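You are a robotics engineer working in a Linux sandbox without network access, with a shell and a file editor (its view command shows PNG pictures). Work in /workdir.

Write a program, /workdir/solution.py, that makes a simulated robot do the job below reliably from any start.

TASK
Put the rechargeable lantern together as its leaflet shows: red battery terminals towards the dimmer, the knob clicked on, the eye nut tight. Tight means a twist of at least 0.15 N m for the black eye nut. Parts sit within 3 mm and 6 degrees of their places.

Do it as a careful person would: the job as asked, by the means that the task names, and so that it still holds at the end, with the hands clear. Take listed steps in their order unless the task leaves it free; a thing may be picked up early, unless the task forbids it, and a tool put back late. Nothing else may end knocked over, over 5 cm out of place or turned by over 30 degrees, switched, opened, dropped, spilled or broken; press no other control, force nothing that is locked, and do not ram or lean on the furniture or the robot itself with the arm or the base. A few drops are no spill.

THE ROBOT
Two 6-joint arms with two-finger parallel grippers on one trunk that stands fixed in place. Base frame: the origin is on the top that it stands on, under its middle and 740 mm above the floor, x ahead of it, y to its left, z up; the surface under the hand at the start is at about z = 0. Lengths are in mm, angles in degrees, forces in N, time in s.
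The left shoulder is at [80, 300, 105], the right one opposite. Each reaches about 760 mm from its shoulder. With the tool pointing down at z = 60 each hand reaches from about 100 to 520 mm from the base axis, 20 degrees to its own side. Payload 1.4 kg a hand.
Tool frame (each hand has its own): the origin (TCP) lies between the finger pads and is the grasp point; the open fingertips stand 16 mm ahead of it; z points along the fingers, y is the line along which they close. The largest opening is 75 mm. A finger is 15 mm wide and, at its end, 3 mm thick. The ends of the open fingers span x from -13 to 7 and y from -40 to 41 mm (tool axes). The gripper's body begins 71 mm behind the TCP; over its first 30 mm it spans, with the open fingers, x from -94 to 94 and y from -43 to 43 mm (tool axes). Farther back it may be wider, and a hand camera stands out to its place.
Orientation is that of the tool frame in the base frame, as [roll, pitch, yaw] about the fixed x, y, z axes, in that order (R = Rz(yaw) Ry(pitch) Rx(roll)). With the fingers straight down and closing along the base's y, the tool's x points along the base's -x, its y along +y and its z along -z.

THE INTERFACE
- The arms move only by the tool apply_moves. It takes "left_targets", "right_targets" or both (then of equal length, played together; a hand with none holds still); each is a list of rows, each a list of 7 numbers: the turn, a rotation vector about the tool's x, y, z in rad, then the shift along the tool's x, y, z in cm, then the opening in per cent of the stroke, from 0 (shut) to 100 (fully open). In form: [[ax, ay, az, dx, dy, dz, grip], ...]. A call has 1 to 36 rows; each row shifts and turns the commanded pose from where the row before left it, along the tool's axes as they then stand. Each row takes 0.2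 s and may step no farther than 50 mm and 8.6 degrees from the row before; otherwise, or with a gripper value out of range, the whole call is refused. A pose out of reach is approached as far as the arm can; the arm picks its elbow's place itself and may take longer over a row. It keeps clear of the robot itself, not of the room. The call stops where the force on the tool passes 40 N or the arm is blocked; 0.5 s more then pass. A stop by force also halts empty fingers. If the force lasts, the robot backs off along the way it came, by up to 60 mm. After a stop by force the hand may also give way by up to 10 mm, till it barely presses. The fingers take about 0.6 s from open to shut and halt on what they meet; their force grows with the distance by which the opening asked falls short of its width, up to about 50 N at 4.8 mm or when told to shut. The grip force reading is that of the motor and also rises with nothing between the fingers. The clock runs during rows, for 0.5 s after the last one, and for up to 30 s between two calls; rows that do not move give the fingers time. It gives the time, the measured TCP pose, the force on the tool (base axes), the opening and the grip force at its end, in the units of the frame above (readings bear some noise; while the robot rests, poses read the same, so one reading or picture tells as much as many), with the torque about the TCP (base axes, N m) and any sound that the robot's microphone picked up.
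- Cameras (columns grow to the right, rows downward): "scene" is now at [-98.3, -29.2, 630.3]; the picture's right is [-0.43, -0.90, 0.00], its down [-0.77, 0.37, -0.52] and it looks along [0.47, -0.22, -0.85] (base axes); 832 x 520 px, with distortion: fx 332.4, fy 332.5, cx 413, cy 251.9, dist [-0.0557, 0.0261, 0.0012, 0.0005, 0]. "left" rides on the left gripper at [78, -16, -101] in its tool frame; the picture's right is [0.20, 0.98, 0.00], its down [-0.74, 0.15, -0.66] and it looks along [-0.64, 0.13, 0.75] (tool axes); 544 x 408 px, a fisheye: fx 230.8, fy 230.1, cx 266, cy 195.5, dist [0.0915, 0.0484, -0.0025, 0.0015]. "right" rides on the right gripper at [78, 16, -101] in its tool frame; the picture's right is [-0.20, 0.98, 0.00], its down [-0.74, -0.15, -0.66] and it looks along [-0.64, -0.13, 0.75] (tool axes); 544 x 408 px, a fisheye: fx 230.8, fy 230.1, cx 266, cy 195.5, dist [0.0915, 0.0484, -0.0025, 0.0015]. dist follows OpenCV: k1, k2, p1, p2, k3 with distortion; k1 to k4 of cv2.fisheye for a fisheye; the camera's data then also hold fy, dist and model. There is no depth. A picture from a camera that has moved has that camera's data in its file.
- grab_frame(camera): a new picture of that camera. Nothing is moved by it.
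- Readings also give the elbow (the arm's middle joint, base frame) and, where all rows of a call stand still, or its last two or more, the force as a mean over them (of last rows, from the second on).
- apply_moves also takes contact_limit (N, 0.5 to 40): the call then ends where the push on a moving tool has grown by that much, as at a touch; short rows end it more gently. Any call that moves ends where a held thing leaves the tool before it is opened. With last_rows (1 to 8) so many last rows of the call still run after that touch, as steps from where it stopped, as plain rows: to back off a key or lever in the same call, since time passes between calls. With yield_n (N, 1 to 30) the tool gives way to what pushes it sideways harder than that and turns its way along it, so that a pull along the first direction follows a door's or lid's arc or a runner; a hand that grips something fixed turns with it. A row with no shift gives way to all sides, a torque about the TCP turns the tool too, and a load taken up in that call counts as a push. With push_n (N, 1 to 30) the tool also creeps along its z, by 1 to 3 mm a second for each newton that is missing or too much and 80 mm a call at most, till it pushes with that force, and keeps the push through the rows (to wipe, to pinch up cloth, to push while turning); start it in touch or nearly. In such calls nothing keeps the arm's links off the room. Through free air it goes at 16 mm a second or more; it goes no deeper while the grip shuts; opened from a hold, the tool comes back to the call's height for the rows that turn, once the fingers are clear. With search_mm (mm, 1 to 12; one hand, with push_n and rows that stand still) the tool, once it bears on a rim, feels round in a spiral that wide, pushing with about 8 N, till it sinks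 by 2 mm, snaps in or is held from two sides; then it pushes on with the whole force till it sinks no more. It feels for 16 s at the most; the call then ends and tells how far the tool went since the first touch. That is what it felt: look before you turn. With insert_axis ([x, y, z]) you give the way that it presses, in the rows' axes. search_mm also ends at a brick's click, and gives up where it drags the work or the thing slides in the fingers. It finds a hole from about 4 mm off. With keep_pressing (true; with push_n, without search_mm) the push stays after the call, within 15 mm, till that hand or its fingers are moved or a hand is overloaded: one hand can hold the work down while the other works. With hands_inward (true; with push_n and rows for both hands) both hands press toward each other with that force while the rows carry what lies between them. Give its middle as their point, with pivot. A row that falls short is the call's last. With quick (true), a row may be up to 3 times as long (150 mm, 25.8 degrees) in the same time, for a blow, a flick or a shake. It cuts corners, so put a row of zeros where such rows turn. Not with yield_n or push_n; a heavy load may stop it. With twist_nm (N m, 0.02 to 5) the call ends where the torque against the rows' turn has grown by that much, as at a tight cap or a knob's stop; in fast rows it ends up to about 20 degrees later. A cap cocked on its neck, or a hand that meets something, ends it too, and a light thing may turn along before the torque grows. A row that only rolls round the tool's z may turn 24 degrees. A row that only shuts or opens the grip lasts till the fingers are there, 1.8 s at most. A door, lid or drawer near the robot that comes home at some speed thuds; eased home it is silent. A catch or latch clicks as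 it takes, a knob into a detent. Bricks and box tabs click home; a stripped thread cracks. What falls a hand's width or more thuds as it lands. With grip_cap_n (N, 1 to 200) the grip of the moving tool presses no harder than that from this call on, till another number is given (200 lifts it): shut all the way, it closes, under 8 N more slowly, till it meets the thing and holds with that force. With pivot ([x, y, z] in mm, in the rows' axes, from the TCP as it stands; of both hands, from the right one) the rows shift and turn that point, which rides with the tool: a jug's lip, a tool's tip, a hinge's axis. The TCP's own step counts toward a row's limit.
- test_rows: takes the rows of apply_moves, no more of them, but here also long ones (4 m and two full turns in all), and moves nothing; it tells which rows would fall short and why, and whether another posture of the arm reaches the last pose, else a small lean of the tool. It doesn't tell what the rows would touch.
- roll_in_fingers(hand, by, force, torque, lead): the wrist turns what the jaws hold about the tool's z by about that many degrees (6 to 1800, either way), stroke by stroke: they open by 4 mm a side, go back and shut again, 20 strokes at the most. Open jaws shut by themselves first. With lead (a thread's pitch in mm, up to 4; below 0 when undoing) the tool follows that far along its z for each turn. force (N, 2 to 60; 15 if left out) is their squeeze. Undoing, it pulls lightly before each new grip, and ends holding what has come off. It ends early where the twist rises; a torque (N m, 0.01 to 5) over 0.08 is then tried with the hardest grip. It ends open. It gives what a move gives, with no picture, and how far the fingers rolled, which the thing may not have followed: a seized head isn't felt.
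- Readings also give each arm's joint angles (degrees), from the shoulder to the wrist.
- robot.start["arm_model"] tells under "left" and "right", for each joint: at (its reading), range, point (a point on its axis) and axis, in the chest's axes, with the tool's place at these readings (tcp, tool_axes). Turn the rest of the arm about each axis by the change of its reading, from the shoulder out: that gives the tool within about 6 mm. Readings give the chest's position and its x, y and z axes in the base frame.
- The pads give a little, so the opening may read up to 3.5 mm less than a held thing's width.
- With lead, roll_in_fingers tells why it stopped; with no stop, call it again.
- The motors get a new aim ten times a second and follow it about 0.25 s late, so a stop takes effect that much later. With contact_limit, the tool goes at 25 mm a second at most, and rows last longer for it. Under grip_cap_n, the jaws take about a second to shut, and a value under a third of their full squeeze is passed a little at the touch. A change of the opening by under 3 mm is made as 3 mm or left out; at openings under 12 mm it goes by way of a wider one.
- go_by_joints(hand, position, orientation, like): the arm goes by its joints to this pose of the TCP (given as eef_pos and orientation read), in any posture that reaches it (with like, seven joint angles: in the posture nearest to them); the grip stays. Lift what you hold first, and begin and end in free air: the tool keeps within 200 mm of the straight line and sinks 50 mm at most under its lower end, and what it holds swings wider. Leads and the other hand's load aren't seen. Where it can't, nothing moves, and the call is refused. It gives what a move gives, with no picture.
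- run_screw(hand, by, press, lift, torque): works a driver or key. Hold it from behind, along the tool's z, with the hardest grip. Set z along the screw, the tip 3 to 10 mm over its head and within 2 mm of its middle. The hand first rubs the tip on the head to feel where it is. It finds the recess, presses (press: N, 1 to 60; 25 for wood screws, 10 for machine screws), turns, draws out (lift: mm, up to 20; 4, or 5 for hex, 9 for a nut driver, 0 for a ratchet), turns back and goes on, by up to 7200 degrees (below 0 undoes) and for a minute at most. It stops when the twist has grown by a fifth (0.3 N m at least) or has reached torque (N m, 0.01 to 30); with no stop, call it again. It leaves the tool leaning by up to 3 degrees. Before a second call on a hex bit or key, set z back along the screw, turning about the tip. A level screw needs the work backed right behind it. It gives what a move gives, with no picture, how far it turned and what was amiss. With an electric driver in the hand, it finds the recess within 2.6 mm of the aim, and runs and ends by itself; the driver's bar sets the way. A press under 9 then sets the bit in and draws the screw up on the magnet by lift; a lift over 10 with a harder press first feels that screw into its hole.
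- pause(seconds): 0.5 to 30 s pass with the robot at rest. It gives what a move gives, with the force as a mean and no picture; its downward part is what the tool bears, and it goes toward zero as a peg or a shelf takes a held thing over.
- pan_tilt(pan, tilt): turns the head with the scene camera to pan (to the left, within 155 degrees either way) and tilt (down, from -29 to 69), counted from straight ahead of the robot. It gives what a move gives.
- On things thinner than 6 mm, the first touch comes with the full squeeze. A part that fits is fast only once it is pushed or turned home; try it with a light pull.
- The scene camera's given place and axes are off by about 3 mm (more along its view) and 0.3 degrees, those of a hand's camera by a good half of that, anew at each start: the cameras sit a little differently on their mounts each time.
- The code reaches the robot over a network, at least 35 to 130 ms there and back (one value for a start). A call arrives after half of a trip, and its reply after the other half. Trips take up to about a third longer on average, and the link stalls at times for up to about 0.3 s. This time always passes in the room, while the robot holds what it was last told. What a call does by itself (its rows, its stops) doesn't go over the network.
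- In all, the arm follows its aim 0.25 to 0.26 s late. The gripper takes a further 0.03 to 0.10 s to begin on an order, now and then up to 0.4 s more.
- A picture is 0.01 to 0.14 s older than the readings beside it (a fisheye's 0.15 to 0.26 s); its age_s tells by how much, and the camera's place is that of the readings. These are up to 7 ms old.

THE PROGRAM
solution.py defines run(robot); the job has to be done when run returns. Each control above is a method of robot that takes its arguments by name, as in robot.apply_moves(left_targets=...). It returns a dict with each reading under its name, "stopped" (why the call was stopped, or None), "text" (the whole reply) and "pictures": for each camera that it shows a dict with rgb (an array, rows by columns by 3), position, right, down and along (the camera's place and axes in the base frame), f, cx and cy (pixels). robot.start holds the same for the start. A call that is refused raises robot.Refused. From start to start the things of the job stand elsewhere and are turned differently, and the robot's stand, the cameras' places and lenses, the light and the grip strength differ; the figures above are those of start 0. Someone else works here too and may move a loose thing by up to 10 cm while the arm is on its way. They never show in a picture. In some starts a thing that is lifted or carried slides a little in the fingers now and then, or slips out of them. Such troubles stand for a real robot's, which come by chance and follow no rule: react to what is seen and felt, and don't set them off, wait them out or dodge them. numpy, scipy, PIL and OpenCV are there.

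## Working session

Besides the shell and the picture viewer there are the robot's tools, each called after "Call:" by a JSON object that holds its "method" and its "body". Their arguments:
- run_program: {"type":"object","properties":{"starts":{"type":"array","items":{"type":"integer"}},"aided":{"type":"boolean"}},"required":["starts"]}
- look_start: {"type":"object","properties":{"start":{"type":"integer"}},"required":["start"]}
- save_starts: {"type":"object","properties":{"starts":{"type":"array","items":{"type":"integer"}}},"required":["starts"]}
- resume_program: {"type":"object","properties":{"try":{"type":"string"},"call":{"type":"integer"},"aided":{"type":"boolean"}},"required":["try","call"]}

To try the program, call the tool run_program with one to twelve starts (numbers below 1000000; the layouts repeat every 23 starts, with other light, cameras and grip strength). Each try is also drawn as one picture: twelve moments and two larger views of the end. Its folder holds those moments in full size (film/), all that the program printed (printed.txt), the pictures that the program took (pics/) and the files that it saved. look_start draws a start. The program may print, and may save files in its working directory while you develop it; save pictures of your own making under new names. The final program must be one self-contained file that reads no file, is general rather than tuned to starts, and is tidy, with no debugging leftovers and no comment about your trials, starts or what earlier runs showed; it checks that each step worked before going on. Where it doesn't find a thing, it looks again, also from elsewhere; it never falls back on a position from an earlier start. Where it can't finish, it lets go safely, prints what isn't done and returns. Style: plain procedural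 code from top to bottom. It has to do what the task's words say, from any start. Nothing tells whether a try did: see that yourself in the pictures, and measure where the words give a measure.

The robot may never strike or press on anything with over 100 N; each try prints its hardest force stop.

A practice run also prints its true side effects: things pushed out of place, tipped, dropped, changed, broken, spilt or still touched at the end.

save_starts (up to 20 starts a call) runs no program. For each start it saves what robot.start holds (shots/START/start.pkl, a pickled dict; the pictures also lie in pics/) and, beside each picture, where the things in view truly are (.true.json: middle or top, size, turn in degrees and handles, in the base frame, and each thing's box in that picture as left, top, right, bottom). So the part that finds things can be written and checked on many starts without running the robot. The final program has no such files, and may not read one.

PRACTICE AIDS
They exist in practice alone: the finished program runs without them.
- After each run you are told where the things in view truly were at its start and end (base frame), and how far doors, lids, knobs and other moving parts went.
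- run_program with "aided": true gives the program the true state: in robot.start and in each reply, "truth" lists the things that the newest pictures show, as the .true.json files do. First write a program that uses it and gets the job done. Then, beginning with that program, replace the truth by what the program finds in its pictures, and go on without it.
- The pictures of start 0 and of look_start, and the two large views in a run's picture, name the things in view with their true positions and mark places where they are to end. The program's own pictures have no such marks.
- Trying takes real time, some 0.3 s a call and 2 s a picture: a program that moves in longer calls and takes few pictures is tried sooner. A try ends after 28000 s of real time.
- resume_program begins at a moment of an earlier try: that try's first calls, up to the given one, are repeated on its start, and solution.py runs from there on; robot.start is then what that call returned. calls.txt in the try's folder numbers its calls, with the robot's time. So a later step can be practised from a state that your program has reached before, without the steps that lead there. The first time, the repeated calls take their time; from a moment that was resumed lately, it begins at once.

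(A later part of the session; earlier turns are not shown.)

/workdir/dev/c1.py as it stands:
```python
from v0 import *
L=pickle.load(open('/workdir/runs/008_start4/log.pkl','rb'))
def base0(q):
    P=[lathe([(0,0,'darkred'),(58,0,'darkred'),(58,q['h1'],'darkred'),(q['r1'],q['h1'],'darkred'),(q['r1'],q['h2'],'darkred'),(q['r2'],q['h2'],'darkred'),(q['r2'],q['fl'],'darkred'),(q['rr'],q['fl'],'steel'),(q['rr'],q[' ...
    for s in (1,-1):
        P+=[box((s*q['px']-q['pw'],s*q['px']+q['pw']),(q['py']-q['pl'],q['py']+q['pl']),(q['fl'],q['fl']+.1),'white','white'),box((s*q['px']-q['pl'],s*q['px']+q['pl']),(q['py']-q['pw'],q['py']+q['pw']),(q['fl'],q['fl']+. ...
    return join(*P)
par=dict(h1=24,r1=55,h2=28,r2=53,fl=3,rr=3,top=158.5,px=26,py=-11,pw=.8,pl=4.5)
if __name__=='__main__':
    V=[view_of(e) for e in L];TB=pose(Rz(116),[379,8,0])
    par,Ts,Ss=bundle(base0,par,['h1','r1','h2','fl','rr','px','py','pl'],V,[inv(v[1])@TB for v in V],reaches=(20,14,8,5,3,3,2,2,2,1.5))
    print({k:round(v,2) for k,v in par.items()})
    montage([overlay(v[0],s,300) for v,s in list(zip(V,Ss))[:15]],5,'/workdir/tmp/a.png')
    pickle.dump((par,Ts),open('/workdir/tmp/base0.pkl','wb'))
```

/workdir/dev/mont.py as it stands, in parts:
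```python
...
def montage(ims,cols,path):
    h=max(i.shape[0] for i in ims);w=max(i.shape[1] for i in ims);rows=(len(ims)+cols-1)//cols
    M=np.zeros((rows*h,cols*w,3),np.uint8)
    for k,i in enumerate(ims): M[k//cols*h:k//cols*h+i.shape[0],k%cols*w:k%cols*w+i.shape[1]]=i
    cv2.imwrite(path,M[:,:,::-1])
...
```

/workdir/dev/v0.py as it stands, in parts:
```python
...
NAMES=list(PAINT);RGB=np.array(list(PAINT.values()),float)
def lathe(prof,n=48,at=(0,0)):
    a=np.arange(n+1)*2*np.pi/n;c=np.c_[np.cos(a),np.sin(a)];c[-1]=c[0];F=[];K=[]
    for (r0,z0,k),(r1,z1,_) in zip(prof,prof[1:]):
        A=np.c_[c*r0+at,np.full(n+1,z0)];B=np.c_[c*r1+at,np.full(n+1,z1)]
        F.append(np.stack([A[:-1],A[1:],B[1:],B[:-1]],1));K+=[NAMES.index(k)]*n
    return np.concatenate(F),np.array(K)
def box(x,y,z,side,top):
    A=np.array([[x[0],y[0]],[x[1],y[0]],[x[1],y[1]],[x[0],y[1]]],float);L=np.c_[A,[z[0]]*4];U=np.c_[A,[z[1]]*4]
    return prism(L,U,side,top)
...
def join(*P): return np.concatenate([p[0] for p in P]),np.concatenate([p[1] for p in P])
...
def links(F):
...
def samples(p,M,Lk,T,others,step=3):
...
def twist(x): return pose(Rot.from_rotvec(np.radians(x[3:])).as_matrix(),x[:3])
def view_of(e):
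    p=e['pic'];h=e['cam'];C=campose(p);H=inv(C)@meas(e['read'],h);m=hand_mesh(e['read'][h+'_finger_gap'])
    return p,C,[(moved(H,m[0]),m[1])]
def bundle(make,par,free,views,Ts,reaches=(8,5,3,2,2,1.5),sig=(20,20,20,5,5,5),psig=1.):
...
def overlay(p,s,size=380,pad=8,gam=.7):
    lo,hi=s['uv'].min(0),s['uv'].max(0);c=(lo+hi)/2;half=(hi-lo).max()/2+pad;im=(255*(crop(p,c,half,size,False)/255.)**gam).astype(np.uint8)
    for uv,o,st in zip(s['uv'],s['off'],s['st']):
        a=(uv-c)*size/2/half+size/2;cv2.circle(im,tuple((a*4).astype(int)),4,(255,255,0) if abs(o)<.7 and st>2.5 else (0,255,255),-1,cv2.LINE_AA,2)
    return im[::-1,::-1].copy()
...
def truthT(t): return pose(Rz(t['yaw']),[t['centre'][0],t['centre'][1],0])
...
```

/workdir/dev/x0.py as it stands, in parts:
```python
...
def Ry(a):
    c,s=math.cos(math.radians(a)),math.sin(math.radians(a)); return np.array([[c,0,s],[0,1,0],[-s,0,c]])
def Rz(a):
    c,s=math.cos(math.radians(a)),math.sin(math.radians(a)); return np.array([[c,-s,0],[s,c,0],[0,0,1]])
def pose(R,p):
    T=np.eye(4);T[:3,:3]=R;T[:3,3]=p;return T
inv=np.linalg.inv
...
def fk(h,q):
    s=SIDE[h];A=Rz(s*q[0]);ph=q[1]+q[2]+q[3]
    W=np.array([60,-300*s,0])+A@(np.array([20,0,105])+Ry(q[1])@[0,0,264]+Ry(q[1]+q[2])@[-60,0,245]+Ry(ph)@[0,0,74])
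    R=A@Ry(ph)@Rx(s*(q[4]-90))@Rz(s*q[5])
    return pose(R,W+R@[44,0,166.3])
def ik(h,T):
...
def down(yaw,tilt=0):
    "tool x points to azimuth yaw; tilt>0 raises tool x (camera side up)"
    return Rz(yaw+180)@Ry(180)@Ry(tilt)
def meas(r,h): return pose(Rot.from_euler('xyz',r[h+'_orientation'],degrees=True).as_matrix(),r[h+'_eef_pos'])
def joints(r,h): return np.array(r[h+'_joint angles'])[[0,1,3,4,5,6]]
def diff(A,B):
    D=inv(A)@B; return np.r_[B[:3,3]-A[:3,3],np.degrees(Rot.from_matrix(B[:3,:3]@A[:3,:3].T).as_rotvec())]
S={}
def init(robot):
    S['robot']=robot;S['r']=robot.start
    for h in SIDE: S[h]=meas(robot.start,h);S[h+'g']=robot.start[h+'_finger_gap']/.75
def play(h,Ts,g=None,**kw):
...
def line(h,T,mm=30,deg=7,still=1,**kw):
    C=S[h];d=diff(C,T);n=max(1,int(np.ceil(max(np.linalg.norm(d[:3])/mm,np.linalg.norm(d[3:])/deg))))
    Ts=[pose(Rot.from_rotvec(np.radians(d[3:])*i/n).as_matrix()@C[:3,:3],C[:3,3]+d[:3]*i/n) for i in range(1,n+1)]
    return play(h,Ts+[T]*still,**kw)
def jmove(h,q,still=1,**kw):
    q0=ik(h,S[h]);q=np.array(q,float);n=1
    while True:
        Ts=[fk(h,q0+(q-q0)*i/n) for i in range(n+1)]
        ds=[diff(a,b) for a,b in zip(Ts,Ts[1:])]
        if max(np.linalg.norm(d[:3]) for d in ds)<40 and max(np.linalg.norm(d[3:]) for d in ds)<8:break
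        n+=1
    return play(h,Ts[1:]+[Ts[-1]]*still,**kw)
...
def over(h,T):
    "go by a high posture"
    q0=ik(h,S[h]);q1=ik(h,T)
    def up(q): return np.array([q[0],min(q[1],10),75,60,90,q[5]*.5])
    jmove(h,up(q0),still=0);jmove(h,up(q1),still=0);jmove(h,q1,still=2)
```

View /workdir/tmp/a.png

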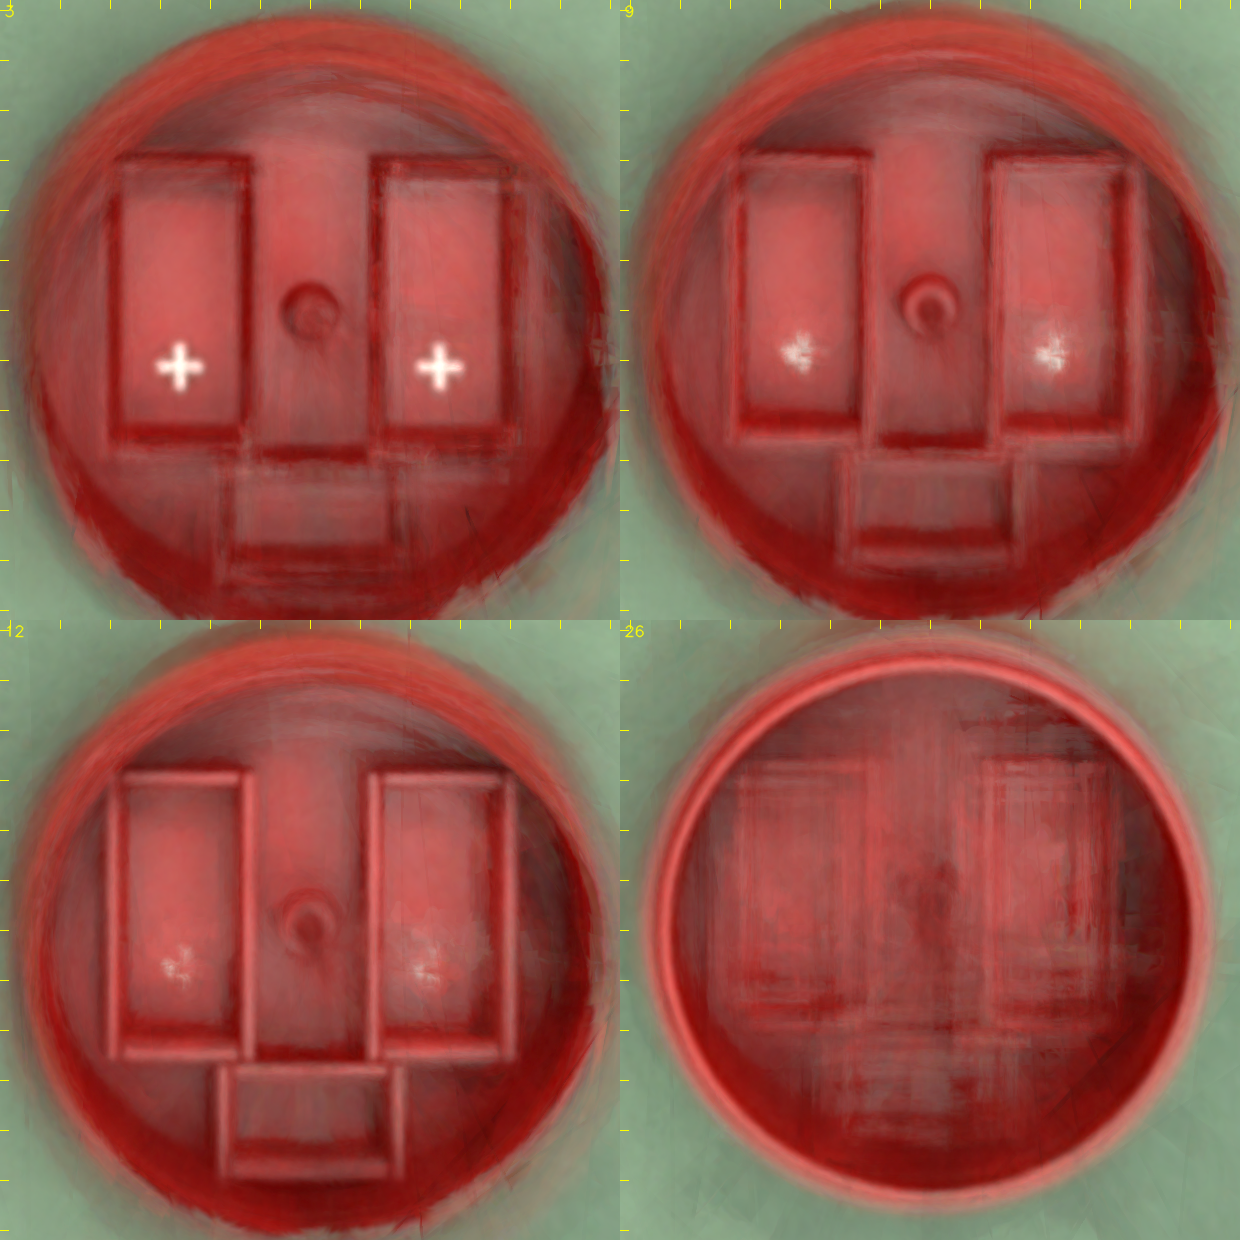

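```bash
cd /workdir/dev; cat > c2.py <<'EOF'
from c1 import *
def frame(cx,cy,hx,hy,t,z0,z1):
    def ring(a,b,z): return np.array([[cx-a,cy-b,z],[cx+a,cy-b,z],[cx+a,cy+b,z],[cx-a,cy+b,z]])
    R=[ring(hx+t,hy+t,z0),ring(hx+t,hy+t,z1),ring(hx,hy,z1),ring(hx,hy,z0)]
    F=[[A[i],A[(i+1)%4],B[(i+1)%4],B[i]] for A,B in zip(R,R[1:]) for i in range(4)]
    return np.array(F),np.array([NAMES.index(k) for k in ('darkred','red','darkred') for i in range(4)])
def base1(q):
    P=[lathe([(0,0,'darkred'),(58,0,'darkred'),(58,q['h1'],'darkred'),(q['r1'],q['h1'],'darkred'),(q['r1'],q['h2'],'red'),(q['r2'],q['h2'],'darkred'),(q['r2'],q['fl'],'floor'),(6,q['fl'],'floor'),(6,9,'floor'),(q['rr'],9,'steel'),(q['rr'],q['top']-12,'steel'),(q['rr'],q['top'],'white'),(0,q['top'],'steel')])]
    for s in (1,-1):
        P+=[box((s*q['px']-q['pw'],s*q['px']+q['pw']),(q['py']-q['pl'],q['py']+q['pl']),(q['fl'],q['fl']+.1),'white','white'),box((s*q['px']-q['pl'],s*q['px']+q['pl']),(q['py']-q['pw'],q['py']+q['pw']),(q['fl'],q['fl']+.12),'white','white')]
        P+=[frame(s*q['bx'],q['by'],q['bw'],q['bl'],q['t'],q['fl'],q['rib'])]
    P+=[frame(0,q['dy'],q['dw'],q['dl'],q['t'],q['fl'],q['rib2'])]
    return join(*P)
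par=dict(h1=22,r1=54.5,h2=26,r2=52,fl=3,rr=2.8,top=158.5,px=26,py=-11.3,pw=.8,pl=4.5,bx=26,by=3,bw=12.3,bl=26.3,t=2,rib=12.5,rib2=12.5,dy=-38,dw=16.4,dl=9.2)
if __name__=='__main__':
    V=[view_of(e) for e in L];_,Ts=pickle.load(open('/workdir/tmp/base0.pkl','rb'))
    par,Ts,Ss=bundle(base1,par,[k for k in par if k not in('pw',)],V,Ts,reaches=(3,2,2,2,1.5,1.5,1.5))
    print({k:round(float(v),2) for k,v in par.items()})
    montage([overlay(v[0],s,380) for v,s in list(zip(V,Ss))[:8]],4,'/workdir/tmp/a.png')
    pickle.dump((par,Ts,Ss),open('/workdir/tmp/base1.pkl','wb'))
    TB=pose(Rz(116),[379,8,0])
    for e,v,T,s in zip(L,V,Ts,Ss):
        H=meas(e['read'],'right');Ht=TB@inv(T)@inv(v[1])@H
        print(joints(e['read'],'right').round(),diff(H,Ht).round(1),(ik('right',Ht)-ik('right',H)).round(1),len(s['off']),np.mean(abs(s['off'])<.7).round(2))
EOF
python3 c2.py
```

```text
{'h1': 21.36, 'r1': 54.34, 'h2': 25.88, 'r2': 52.02, 'fl': 1.88, 'rr': 2.81, 'top': 156.23, 'px': 26.02, 'py': -11.42, 'pw': 0.8, 'pl': 4.45, 'bx': 25.92, 'by': 3.0, 'bw': 12.35, 'bl': 26.28, 't': 2.3, 'rib': 12.15, 'rib2': 11.96, 'dy': -37.87, 'dw': 16.24, 'dl': 9.08}
[ 59.  16.  72.  68. 100. -67.] [-2.8  7.8  0.3 -1.  -2.5  0.6] [ 2.   0.6  0.1 -1.   3.   0.2] 684 0.63
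[ 26.   4. 105.  34.  83.  72.] [ 0.3  2.  -2.1 -1.9 -1.7  0.1] [ 1.3 -0.2  0.4 -0.9  2.7 -0.5] 749 0.79
[ 2. 22. 90. 82. 57. 99.] [-2.7  1.8 -8.2 -2.1 -1.7  2.1] [ 1.2 -0.6  1.4 -2.1  2.4 -0.5] 417 0.85
[  57.    1.   97.   67.   97. -109.] [-2.9  6.1  1.1 -0.8 -2.5  1. ] [ 2.2 -0.   0.6 -1.2  2.8  0.5] 759 0.66
[ 29.  27.  66.  76.  91. 111.] [-2.3  2.5 -2.9 -1.6 -2.2  1.3] [ 1.3 -1.3  2.6 -2.4  2.5 -0.4] 982 0.66
[ 44.  12.  77.  59. 107.  62.] [-0.3  2.8  0.1 -1.3 -2.   0.2] [ 1.3 -0.1  0.4 -0.9  2.6 -0.3] 592 0.76
[ 56.   6.  94.  60. 104. -48.] [-1.4  6.8  0.7 -0.8 -2.6  0.5] [ 2.1  0.3  0.4 -1.3  3.   0.6] 673 0.69
[ 5. 19. 93. 75. 54. 96.] [-3.1  1.5 -8.3 -2.  -1.7  1.8] [ 1.  -0.6  1.5 -2.   2.2 -0.6] 750 0.77
[ 54.   4. 102.  40. 111.  31.] [ 0.2  4.4  1.2 -1.3 -1.8  0.1] [ 1.4  0.8 -0.7 -0.1  2.6 -0.2] 766 0.79
[ 8. 27. 74. 85. 63. 91.] [-2.   0.8 -8.3 -1.8 -1.7  1.8] [ 0.9 -0.7  2.  -2.3  2.2 -0.8] 548 0.74
[20. 15. 88. 54. 66. 14.] [ 2.2  2.3 -3.5 -2.3 -2.   0.4] [ 1.4 -0.1  0.3 -1.1  3.  -0.3] 831 0.72
[22.  9. 95. 66. 72. 88.] [ 0.5  0.3 -5.5 -2.2 -2.   1. ] [ 1.2 -0.3  0.8 -1.3  2.7 -0.4] 815 0.67
[ 58.   1. 100.  53. 108. -44.] [-1.4  6.1  1.6 -0.9 -2.5  0.4] [ 2.   0.4  0.2 -1.1  3.1  0.4] 662 0.68
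[ 63.  12.  81.  72.  95. -91.] [-2.5  6.8 -0.4 -0.6 -2.5  0.7] [ 1.9  0.3  0.4 -1.3  2.8  0.6] 489 0.62
[ 21.  -2. 110.  42.  73.   3.] [ 3.8  2.8 -0.8 -2.3 -1.5  0.7] [ 1.5  0.7 -0.9 -0.2  2.7 -0.7] 568 0.75
[ 67.   6.  96.  56. 119. -11.] [-1.3  6.1  1.5 -0.7 -2.5  0.8] [ 1.7  0.6 -0.  -0.9  2.8 -0.1] 497 0.78
[34.  3. 93. 61. 90. 47.] [ 1.2  2.9 -1.7 -1.8 -2.1  0.7] [ 1.6 -0.   0.3 -1.   2.9 -0.2] 776 0.73
[ 36. -10. 112.  51.  59. -90.] [-1.3  4.6 -1.1 -1.5 -2.6  0.2] [ 2.5 -0.6  0.8 -1.8  3.5  0.9] 655 0.76
[ 65. -12. 117.  45. 105. -89.] [-4.8  5.7  0.9 -0.2 -2.8  0.4] [ 2.7 -0.1  1.2 -1.9  3.4  0.6] 750 0.7
[33. 14. 87. 68. 96. 86.] [-2.   1.8 -3.8 -1.6 -3.2  1.1] [ 1.8 -1.8  3.2 -3.2  3.2  0. ] 711 0.8
[ 68.  18.  79.  62. 111. -57.] [-3.6  7.5  0.5 -0.5 -2.6  0.7] [ 1.8  0.6  0.1 -1.1  2.8  0.2] 668 0.72
[ 65.  22.  71.  76. 125.  67.] [-1.   5.6  1.  -0.8 -2.1  0.9] [ 1.4  0.8 -0.7 -0.1  2.3  0. ] 557 0.78
[ 54.  30.  50.  84.  86. -84.] [-4.3  8.9 -1.7 -1.2 -2.8  0.9] [ 2.3 -0.1  1.2 -1.8  3.3  0.6] 650 0.63
[ 67.  15.  83.  68. 127.  72.] [ 0.3  4.1  1.8 -0.6 -1.8  0.9] [ 1.   0.4 -0.4 -0.5  1.8 -0.5] 509 0.77
[13. 30. 77. 83. 56. 79.] [-2.9  1.4 -9.7 -1.6 -2.2  1.9] [ 1.  -0.8  2.2 -2.8  2.2 -0.6] 861 0.72
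[ 69.  31.  67.  69. 117. -66.] [-4.6  7.9  0.1 -0.5 -2.4  1.1] [ 1.7  0.5  0.4 -1.3  2.5  0. ] 785 0.72
[ 68.  11.  92.  67. 115. -71.] [-4.2  8.1  0.6 -0.5 -2.6  1.3] [ 2.1  0.4  0.5 -1.3  2.7  0.4] 701 0.64
[ 51.   6.  98.  53. 110.  16.] [ 0.6  6.   1.1 -1.5 -2.   0.7] [ 1.7  1.  -0.9 -0.1  2.7 -0. ] 609 0.78
[38.  3. 94. 64. 88. 69.] [ 1.3  2.  -2.7 -1.7 -2.3  0.8] [ 1.5 -0.   0.4 -1.1  2.8 -0.3] 729 0.69
[ 9. 22. 87. 68. 54. 96.] [-2.8  1.8 -8.2 -2.  -1.7  1.4] [ 1.  -0.6  1.6 -2.   2.2 -0.7] 770 0.7
[ 12.  32.  70.  84.  62. 112.] [-2.8  0.7 -7.1 -2.  -2.   1.5] [ 0.9 -1.3  2.5 -2.6  2.4 -0.3] 907 0.78
[ 23.   3. 105.  52.  71.  88.] [ 0.3  0.7 -4.9 -2.1 -1.9  0.6] [ 1.2 -0.3  0.7 -1.2  2.7 -0.4] 828 0.67
[ 11.  17. 100.  52.  54. 102.] [-2.3  2.3 -7.7 -2.  -1.7  1. ] [ 1.  -0.5  1.5 -2.   2.2 -0.5] 903 0.76
[  69.    4.  109.   41.  111. -112.] [-6.8  5.7 -0.6 -0.4 -3.   0.7] [ 2.4  0.2  1.4 -2.3  3.4  0.2] 818 0.69
```

View /workdir/tmp/a.png

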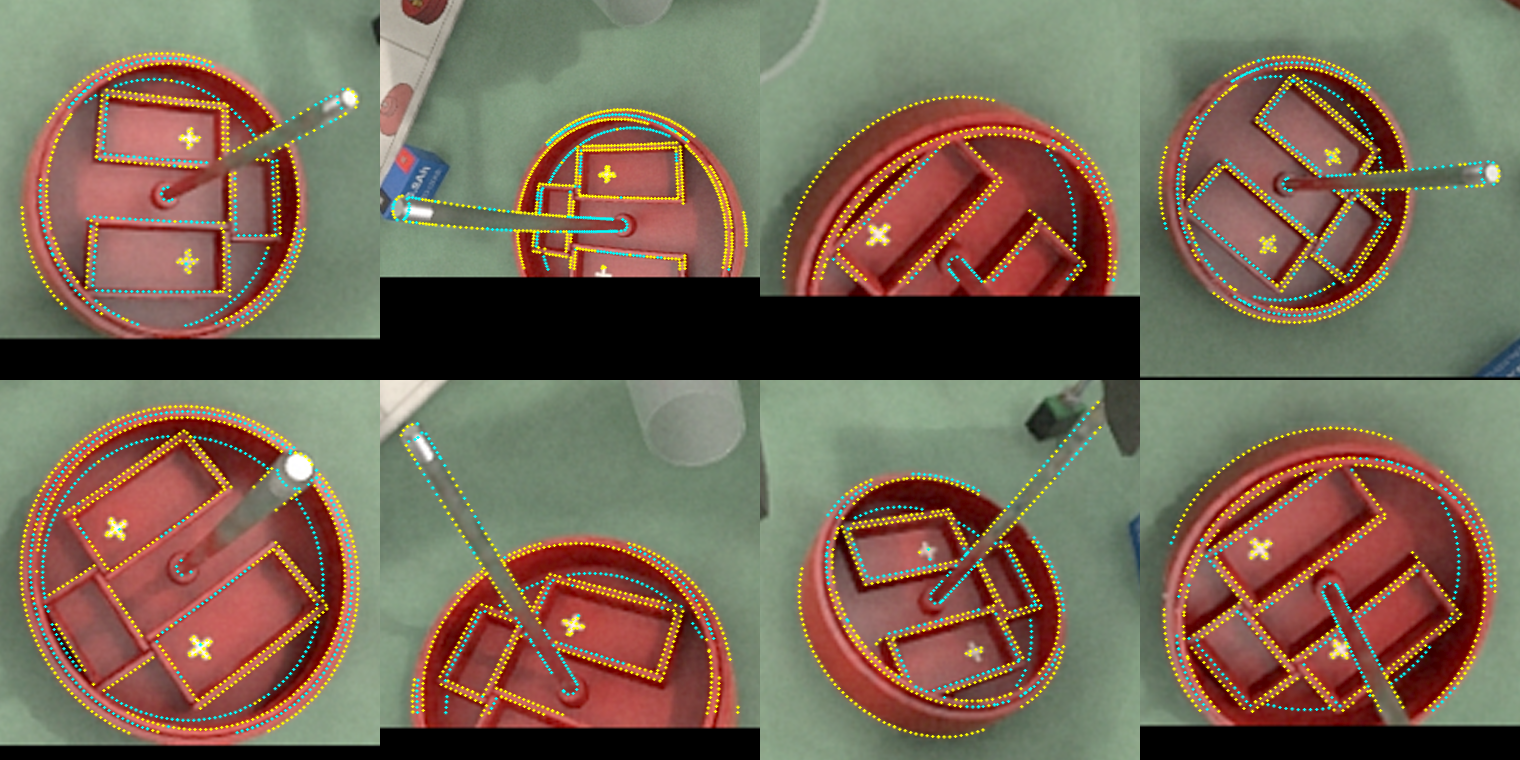

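```bash
cd /workdir/dev; cat > c3.py <<'EOF'
from c2 import *
from scipy.optimize import least_squares
par,Ts,Ss=pickle.load(open('/workdir/tmp/base1.pkl','rb'))
V=[view_of(e) for e in L];TB=pose(Rz(116),[379,8,0])
HC=np.mean([inv(meas(e['read'],'right'))@v[1] for e,v in zip(L,V)],0);u,_,vt=np.linalg.svd(HC[:3,:3]);HC[:3,:3]=u@vt;print(HC.round(4).tolist())
Q=[ik('right',v[1]@inv(HC)) for v in V]
def grav(q):
    def U(q):
        T=fk('right',q);e=264*math.cos(math.radians(q[1]));w=e+(Ry(q[1]+q[2])@[-60,0,245])[2];W=(T@[-44,0,-166.3,1])[2]-105
        return 9.81e-3*(1.3*e/2+1.0*(e+w)/2+.45*w+.4*W+.6*((T@[-35,0,-95,1])[2]-105))
    return np.array([-(U(q+np.eye(6)[i]*.01)-U(q))/np.radians(.01) for i in range(6)])
G=[grav(q) for q in Q]
def res(x,use):
    x=x*use;out=[]
    for q,g,T in zip(Q,G,Ts):
        C=fk('right',q+x[:6]+x[18:24]*g+x[24:30]*np.tanh(g/.03))@twist(x[6:12])@HC
        d=diff(C@T,TB@twist(x[12:18]));out.append(d)
    return np.array(out)
for name,use in (('offsets',[1]*6+[0]*6+[1]*6+[0]*12),('+handeye',[1]*18+[0]*12),('+compl',[1]*24+[0]*6),('+backlash',[1]*30)):
    use=np.array(use);sig=np.r_[[3]*6,[2,2,2,.3,.3,.3],[.4,.4,1,.02,.02,.3],[.5]*6,[.5]*6]
    s=least_squares(lambda x:np.r_[(res(x,use)/[.5,.5,.5,.15,.15,.15]).ravel(),x/sig],np.zeros(30),loss='soft_l1')
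    print(name,res(s.x,use).std(0));print(s.x.reshape(5,6))
print(np.array(G).mean(0),np.array(G).std(0))
EOF
python3 c3.py
```

```text
[[-0.2035, -0.7385, -0.6428, 77.6789], [0.9791, -0.1535, -0.1336, 15.4701], [-0.0, -0.6566, 0.7543, -100.0083], [0.0, 0.0, 0.0, 1.0]]
offsets [1.05 0.95 0.73 0.2  0.32 0.15]
[[ 1.13  0.74 -0.5  -1.09  2.22 -0.87]
 [-0.   -0.    0.    0.    0.    0.  ]
 [ 0.07 -4.06  1.12  0.01 -0.13  0.39]
 [ 0.    0.    0.    0.    0.    0.  ]
 [ 0.    0.    0.    0.    0.    0.  ]]
+handeye [0.56 0.67 0.42 0.17 0.31 0.15]
[[ 1.23  0.02 -0.24 -0.68  2.15 -0.81]
 [-2.04  0.13 -1.56  0.1   0.12 -0.01]
 [ 0.05 -0.82  5.3   0.   -0.23  0.46]
 [ 0.    0.    0.    0.    0.    0.  ]
 [ 0.    0.    0.    0.    0.    0.  ]]
+compl [0.54 0.63 0.36 0.16 0.29 0.14]
[[ 1.23 -0.38 -0.   -1.    2.13 -0.76]
 [-2.12  0.16 -0.07  0.13  0.16 -0.01]
 [ 0.04 -0.59  3.04  0.01 -0.25  0.43]
 [-0.    0.04  0.02  0.47  0.48 -0.03]
 [ 0.    0.    0.    0.    0.    0.  ]]
+backlash [0.53 0.6  0.37 0.15 0.29 0.15]
[[ 1.26 -0.42  0.07 -1.05  2.16 -0.77]
 [-2.11  0.18  0.01  0.14  0.17 -0.01]
 [ 0.03 -0.43  2.8   0.02 -0.21  0.46]
 [-0.    0.04  0.02  0.32  0.06 -0.  ]
 [-0.   -0.01  0.    0.09  0.11 -0.01]]
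[0.   6.75 5.06 0.28 0.01 0.  ] [0.   1.34 0.23 0.23 0.18 0.02]
```

```bash
cd /workdir/dev; cat > c4.py <<'EOF'
from v0 import *
HC=np.array([[-0.2035, -0.7385, -0.6428, 77.6789], [0.9791, -0.1535, -0.1336, 15.4701], [-0.0, -0.6566, 0.7543, -100.0083], [0.0, 0.0, 0.0, 1.0]])
def disc(r,z,k,at=(0,0),n=24): return lathe([(r,z,k),(r,z+.05,k),(0,z+.05,k)],n,at)
def deck(q): return join(lathe([(0,0,'darkred'),(58,0,'darkred'),(58,q['h'],'red'),(q['r1'],q['h'],'darkred'),(q['r1'],q['h1'],'red'),(q['r2'],q['h1'],'darkred'),(q['r2'],q['h'],'red'),(q['rb'],q['h'],'darkred'),(q['rb'],q['top'],'red'),(q['rh'],q['top'],'hole'),(0,q['top'],'red')]),disc(q['rd'],q['h'],'hole',(0,q['dy'])))
def hood(q): return lathe([(0,0,'darkred'),(q['r0'],0,'darkred'),(q['r0'],q['h0'],'darkred'),(q['R'],q['h0'],'darkred'),(q['R'],q['h'],'red'),(q['rb'],q['h1'],'darkred'),(q['rb'],q['top'],'red'),(q['rh'],q['top'],'hole'),(0,q['top'],'red')])
def refl(q): return lathe([(q['ri'],0,'dull'),(q['R'],0,'dull'),(q['R'],q['h'],'chrome'),(q['ri'],q['top'],'dull'),(q['ri'],0,'dull')])
def column(q): return lathe([(0,0,'white'),(q['R'],0,'white'),(q['R'],q['top'],'white'),(q['rh'],q['top'],'grey'),(0,q['top'],'white')])
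def globe(q): return lathe([(q['ri'],0,'glass'),(q['R'],0,'glass'),(q['R'],q['top'],'rim'),(q['ri'],q['top'],'glass'),(q['ri'],0,'glass')])
def nut(q): return lathe([(0,0,'black'),(q['R'],0,'black'),(q['R'],q['h'],'black'),(0,q['h'],'black')])
def knob(q): return lathe([(0,0,'ochre'),(q['R'],0,'ochre'),(q['R'],q['h'],'yellow'),(0,q['h'],'black')])
def batt(q): return join(box((-q['w'],q['w']),(-q['l'],q['l']),(0,q['h']),'darkblue','blue'),*[box((-q['pw'],q['pw']),(s*q['py']-q['pl'],s*q['py']+q['pl']),(q['h'],q['h']+.3),k,k) for s,k in((-1,'bright'),(1,'black'))])
def dimm(q): return join(box((-q['l'],q['l']),(-q['w'],q['w']),(0,q['h']),'black','green'),lathe([(q['rc'],q['h'],'steel'),(q['rc'],q['hc'],'steel'),(q['rs'],q['hc'],'steel'),(q['rs'],q['top'],'steel'),(0,q['top'],'steel')],24))
P={'lantern deck':(deck,dict(h=23,r1=27.5,r2=26,h1=26,rb=14,top=35,rh=3.5,rd=4,dy=-38)),'lantern hood':(hood,dict(r0=22,h0=4,R=40,h=6,rb=14,h1=17,top=27,rh=3.5)),
'reflector ring':(refl,dict(ri=15,R=22,h=7,top=13)),'lamp column':(column,dict(R=11,top=64,rh=3.5)),'clear globe':(globe,dict(R=25,ri=23,top=84)),'black eye nut':(nut,dict(R=14,h=16)),
'yellow dimmer knob':(knob,dict(R=8.5,h=15)),'blue battery':(batt,dict(w=11,l=25,h=33.5,pw=8,pl=7,py=16)),'dimmer switch':(dimm,dict(l=15,w=8,h=26,rc=6.5,hc=33,rs=2.7,top=54))}
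if __name__=='__main__':
  E=[e for r in ('006','007','008') for e in pickle.load(open(f'/workdir/runs/{r}_start4/log.pkl','rb'))]
  tr=__import__('json').load(open('/workdir/shots/4/pics/000_scene.true.json'))['things']
  ims=[]
  for name,(make,par) in P.items():
    V=[];Ts=[];M=make(par);Lk=links(M[0])
    for e in E:
      if e['cam']=='scene' or (e['cam']=='left' and (name not in('lantern deck','dimmer switch') or e['tag'] not in('lantern deck',))):continue
      for t in e['truth']:
        if t['name']!=name:continue
        v=view_of(e)
        if e['cam']=='right': C=fk('right',ik('right',v[1]@inv(HC))+[1.23,0.02,-0.24,-0.68,2.15,-0.81])@twist(np.array([-2.04,0.13,-1.56,0.1,0.12,-0.01]))@HC;C[2,3]-=4.2
        else: C=v[1]
        T=inv(C)@truthT(t);d=np.linalg.norm(T[:3,3])
        if d<400 and T[2,3]>.3*d:
            try: n=len(samples(v[0],M,Lk,T,v[2])['uv']);n0=len(samples(dict(v[0],rgb=np.zeros((2000,2000)),cx=1000,cy=1000),M,Lk,T,[])['uv'])
            except Exception: continue
            if n>.7*n0: V.append(v);Ts.append(T)
    o=np.argsort([np.linalg.norm(T[:3,3]) for T in Ts])[:14];V=[V[i] for i in o];Ts=[Ts[i] for i in o]
    sig=(3,3,2,.5,.5,1) if name not in('lantern deck','dimmer switch') else (8,8,5,2,2,2)
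    par,Ts,Ss=bundle(make,par,list(par),V,Ts,reaches=(16,10,6,4,3,3,2,2,2,1.5),sig=sig,psig=1.5)
    print(name,len(V),{k:round(float(v),1) for k,v in par.items()})
    ims+=[overlay(v[0],s,250) for v,s in list(zip(V,Ss))[:4]]
  montage(ims,8,'/workdir/tmp/a.png')
EOF
python3 c4.py
```

```text
lantern deck 11 {'h': 22.4, 'r1': 27.6, 'r2': 25.6, 'h1': 25.8, 'rb': 13.4, 'top': 33.1, 'rh': 3.4, 'rd': 3.6, 'dy': -38.2}
lantern hood 4 {'r0': 22.0, 'h0': 6.8, 'R': 39.7, 'h': 7.3, 'rb': 14.1, 'h1': 15.8, 'top': 24.8, 'rh': 3.6}
reflector ring 14 {'ri': 14.3, 'R': 21.6, 'h': 8.0, 'top': 12.8}
lamp column 5 {'R': 11.9, 'top': 62.8, 'rh': 3.3}
clear globe 14 {'R': 24.7, 'ri': 22.5, 'top': 82.6}
black eye nut 9 {'R': 13.7, 'h': 13.5}
yellow dimmer knob 14 {'R': 8.3, 'h': 14.3}
blue battery 14 {'w': 10.6, 'l': 24.8, 'h': 33.0, 'pw': 8.0, 'pl': 6.0, 'py': 17.1}
dimmer switch 14 {'l': 14.7, 'w': 7.7, 'h': 24.0, 'rc': 6.9, 'hc': 33.1, 'rs': 3.0, 'top': 52.6}
```

View /workdir/tmp/a.png

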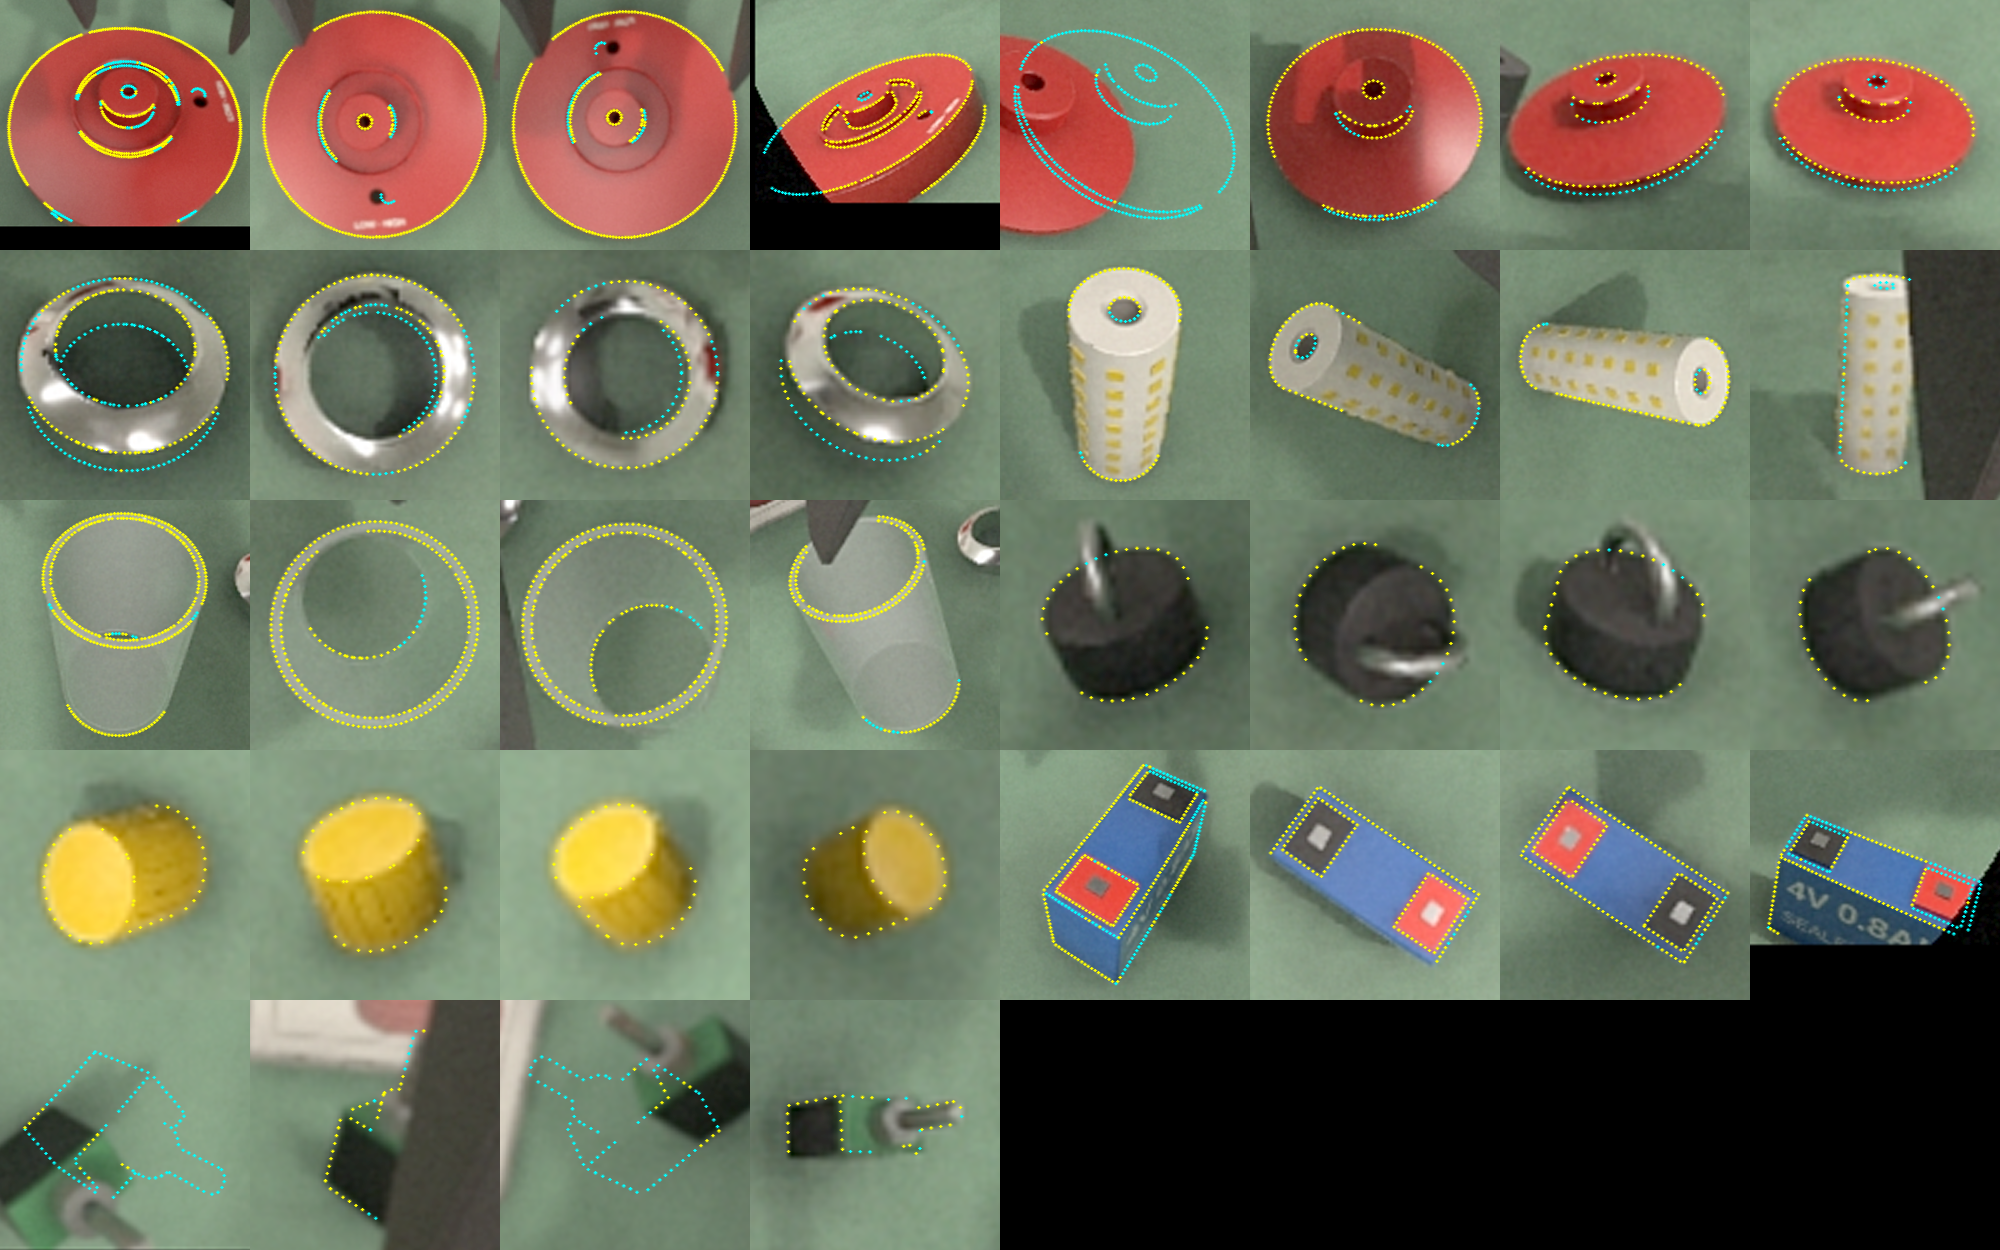

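```bash
cd /workdir; cat dev/x0.py > solution.py; cat >> solution.py <<'EOF'
def run(robot):
    init(robot);h='right';D=[]
    def rec(tag): D.append((tag,S[h].copy(),{k:v for k,v in S['r'].items() if k not in('pictures','truth')}))
    jmove(h,[0,0,75,60,90,0])
    for yaw,tilt,xy in ((180,0,(250,-330)),(90,25,(300,-420)),(200,-25,(280,-220))):
        T=pose(down(yaw,tilt),[*xy,40]);over(h,T);play(h,[T]*3,g=10)
        for z in (30,22,18,15,12,9,6,3,0,-4,-8,-12,-16,-20,-10,0,10,20,30):
            T=T.copy();T[2,3]=z;line(h,T,mm=3,still=3);rec(f'{yaw} {z}')
            if S['r']['stopped']: print(S['r']['text']);S[h]=meas(S['r'],h)
    jmove(h,[0,0,75,60,90,0])
    rng=np.random.default_rng(0);q=np.array([-10,15,85,65,90,0.]);jmove(h,q)
    for i in range(40):
        q=np.array([-10,15,85,65,90,0.])+rng.uniform(-1,1,6)*[2,2,2,2,2,2]*(1 if i<25 else 3);jmove(h,q,still=1+2*(i%2));rec('free')
    pickle.dump(D,open('d.pkl','wb'))
EOF
```

```text
(no output)
```

Call:
{"method": "run_program", "body": {"starts": [4,2]}}

```text
start 4: the program ran to its end; ended at 180 s after 112 calls; force stops 1, the hardest at 44 N; side effects: none; picture: runs/009_start4/film.png
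truly, at the start (base frame, mm): lantern base middle [379.0, 8.0, 79.0], turned 116.0 degrees; blue battery middle [521.0, 68.0, 17.0], turned -1.0 degrees; blue battery middle [204.0, -80.0, 17.0], turned -76.0 degrees; dimmer switch middle [460.0, 152.0, 27.0], turned -145.0 degrees; lantern deck middle [317.0, 233.0, 18.0], turned 10.0 degrees; reflector ring middle [494.0, -194.0, 7.0], turned 7.0 degrees; lamp column middle [514.0, -383.0, 32.0], turned 14.0 degrees; clear globe middle [430.0, -122.0, 42.0], turned 44.0 degrees; lantern hood middle [367.0, -311.0, 14.0], turned 141.0 degrees; yellow dimmer knob middle [265.0, 105.0, 8.0], turned -161.0 degrees; black eye nut middle [639.0, -281.0, 15.0], turned -172.0 degrees; lantern leaflet middle [673.0, -3.0, 133.0], turned -80.0 degrees
truly, at the end (base frame, mm): lantern base middle [379.0, 8.0, 79.0], turned 116.0 degrees; blue battery middle [521.0, 68.0, 17.0], turned -1.0 degrees; blue battery middle [204.0, -80.0, 17.0], turned -76.0 degrees; dimmer switch middle [460.0, 152.0, 27.0], turned -145.0 degrees; lantern deck middle [317.0, 233.0, 18.0], turned 10.0 degrees; reflector ring middle [494.0, -194.0, 7.0], turned 7.0 degrees; lamp column middle [514.0, -383.0, 32.0], turned 14.0 degrees; clear globe middle [430.0, -122.0, 42.0], turned 44.0 degrees; lantern hood middle [367.0, -311.0, 14.0], turned 141.0 degrees; yellow dimmer knob middle [265.0, 105.0, 8.0], turned -161.0 degrees; black eye nut middle [639.0, -281.0, 15.0], turned -172.0 degrees; lantern leaflet middle [673.0, -3.0, 133.0], turned -80.0 degrees
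!! stopped in row 3 (right hand): the force on the tool passed its limit at 44 N (the readings are from after the stop); the commanded pose is now the measured one
time: 112.4
left_eef_pos: [396.4, 294.4, 120.5]
left_orientation: [-179.4, -0.5, 179.9]
left_ft_force: [0.1, -0.2, 0.7]
left_torque: [-0.01, 0.02, -0.02]
left_finger_gap: 74.9
left_grasp_force: 0.1
left_joint angles: [0.6, 24.8, 0.0, 75.4, 80.3, 89.4, 0.5]
left_elbow: [191.0, 299.2, 345.1]
right_eef_pos: [281.4, -218.6, 14.4]
right_orientation: [-179.9, 25.9, -159.8]
right_ft_force: [-2.4, -0.6, 3.8]
right_torque: [0.03, 0.05, 0.02]
right_finger_gap: 6.4
right_grasp_force: 0.1
right_joint angles: [20.3, -17.1, 0.0, 146.1, 25.1, 90.2, 0.1]
right_elbow: [6.2, -319.9, 357.0]
right joints allow a turn about the tool's z of: [130.0, -130.0]
chest position: [-0.0, -0.0, 105.2]
chest axes: [[1.0, 0.0001, 0.0001], [-0.0001, 1.0, 0.0], [-0.0001, 0.0, 1.0]]
head pan, tilt: [-12.9, 54.6]
stops so far: 1, the hardest at 44 N
stopped in row 3 (right hand): the force on the tool passed its limit at 44 N (the readings are from after the stop); the commanded pose is now the measured one

start 2: the program ran to its end; ended at 187 s after 112 calls; force stops 2, the hardest at 43 N; side effects: none; picture: runs/009_start2/film.png
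truly, at the start (base frame, mm): lantern base middle [381.0, -195.0, 79.0], turned -139.0 degrees; blue battery middle [486.0, -279.0, 17.0], turned 77.0 degrees; blue battery middle [490.0, -94.0, 17.0], turned 169.0 degrees; dimmer switch middle [192.0, -137.0, 27.0], turned 43.0 degrees; lantern deck middle [280.0, 182.0, 18.0], turned -22.0 degrees; reflector ring middle [409.0, -317.0, 7.0], turned 26.0 degrees; lamp column middle [395.0, -484.0, 32.0], turned -12.0 degrees; clear globe middle [572.0, -146.0, 42.0], turned 81.0 degrees; lantern hood middle [720.0, -334.0, 14.0], turned 81.0 degrees; yellow dimmer knob middle [127.0, 51.0, 8.0], turned -148.0 degrees; black eye nut middle [314.0, -362.0, 15.0], turned 30.0 degrees; lantern leaflet middle [663.0, -7.0, 133.0], turned -48.0 degrees
truly, at the end (base frame, mm): lantern base middle [381.0, -195.0, 79.0], turned -139.0 degrees; blue battery middle [486.0, -279.0, 17.0], turned 77.0 degrees; blue battery middle [490.0, -94.0, 17.0], turned 169.0 degrees; dimmer switch middle [192.0, -137.0, 27.0], turned 43.0 degrees; lantern deck middle [280.0, 182.0, 18.0], turned -22.0 degrees; reflector ring middle [409.0, -317.0, 7.0], turned 26.0 degrees; lamp column middle [395.0, -484.0, 32.0], turned -12.0 degrees; clear globe middle [572.0, -146.0, 42.0], turned 81.0 degrees; lantern hood middle [720.0, -334.0, 14.0], turned 81.0 degrees; yellow dimmer knob middle [127.0, 51.0, 8.0], turned -148.0 degrees; black eye nut middle [314.0, -362.0, 15.0], turned 30.0 degrees; lantern leaflet middle [663.0, -7.0, 133.0], turned -48.0 degrees
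!! stopped in row 3 (right hand): the force on the tool passed its limit at 43 N (the readings are from after the stop); the commanded pose is now the measured one
time: 113.5
left_eef_pos: [395.7, 294.9, 121.2]
left_orientation: [-179.5, -0.6, 180.0]
left_ft_force: [0.3, 0.5, -0.5]
left_torque: [0.01, 0.0, -0.03]
left_finger_gap: 75.1
left_grasp_force: 0.0
left_joint angles: [0.6, 24.7, 0.0, 75.3, 80.5, 89.5, 0.6]
left_elbow: [189.9, 299.1, 344.9]
right_eef_pos: [280.0, -219.0, 19.2]
right_orientation: [180.0, 25.7, -159.9]
right_ft_force: [-2.1, -1.2, 4.7]
right_torque: [-0.01, 0.1, 0.01]
right_finger_gap: 8.1
right_grasp_force: 0.0
right_joint angles: [20.3, -17.8, 0.0, 145.3, 26.8, 90.1, 0.2]
right_elbow: [3.0, -321.0, 356.0]
right joints allow a turn about the tool's z of: [130.0, -130.0]
chest position: [0.1, 0.0, 104.9]
chest axes: [[1.0, 0.0, 0.0001], [0.0, 1.0, 0.0], [-0.0001, 0.0, 1.0]]
head pan, tilt: [-8.2, 56.5]
stops so far: 1, the hardest at 43 N
stopped in row 3 (right hand): the force on the tool passed its limit at 43 N (the readings are from after the stop); the commanded pose is now the measured one
!! stopped in row 12 (right hand): the force on the tool passed its limit at 42 N (the readings are from after the stop); the commanded pose is now the measured one
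time: 116.4
left_eef_pos: [395.7, 294.9, 121.2]
left_orientation: [-179.5, -0.6, 180.0]
left_ft_force: [0.4, 0.1, -0.4]
left_torque: [0.0, 0.03, 0.01]
left_finger_gap: 75.1
left_grasp_force: 0.0
left_joint angles: [0.6, 24.7, 0.0, 75.3, 80.5, 89.5, 0.6]
left_elbow: [189.9, 299.1, 344.9]
right_eef_pos: [280.0, -219.4, 19.2]
right_orientation: [179.9, 25.8, -160.0]
right_ft_force: [-0.9, -1.1, 4.3]
right_torque: [0.04, 0.1, 0.03]
right_finger_gap: 8.1
right_grasp_force: 0.0
right_joint angles: [20.1, -18.0, 0.0, 145.5, 26.7, 90.0, 0.1]
right_elbow: [2.1, -321.0, 356.0]
right joints allow a turn about the tool's z of: [130.0, -130.0]
chest position: [0.1, 0.0, 104.9]
chest axes: [[1.0, 0.0001, 0.0001], [-0.0001, 1.0, 0.0], [-0.0001, 0.0, 1.0]]
head pan, tilt: [-8.2, 56.5]
stops so far: 2, the hardest at 43 N
stopped in row 12 (right hand): the force on the tool passed its limit at 42 N (the readings are from after the stop); the commanded pose is now the measured one
```

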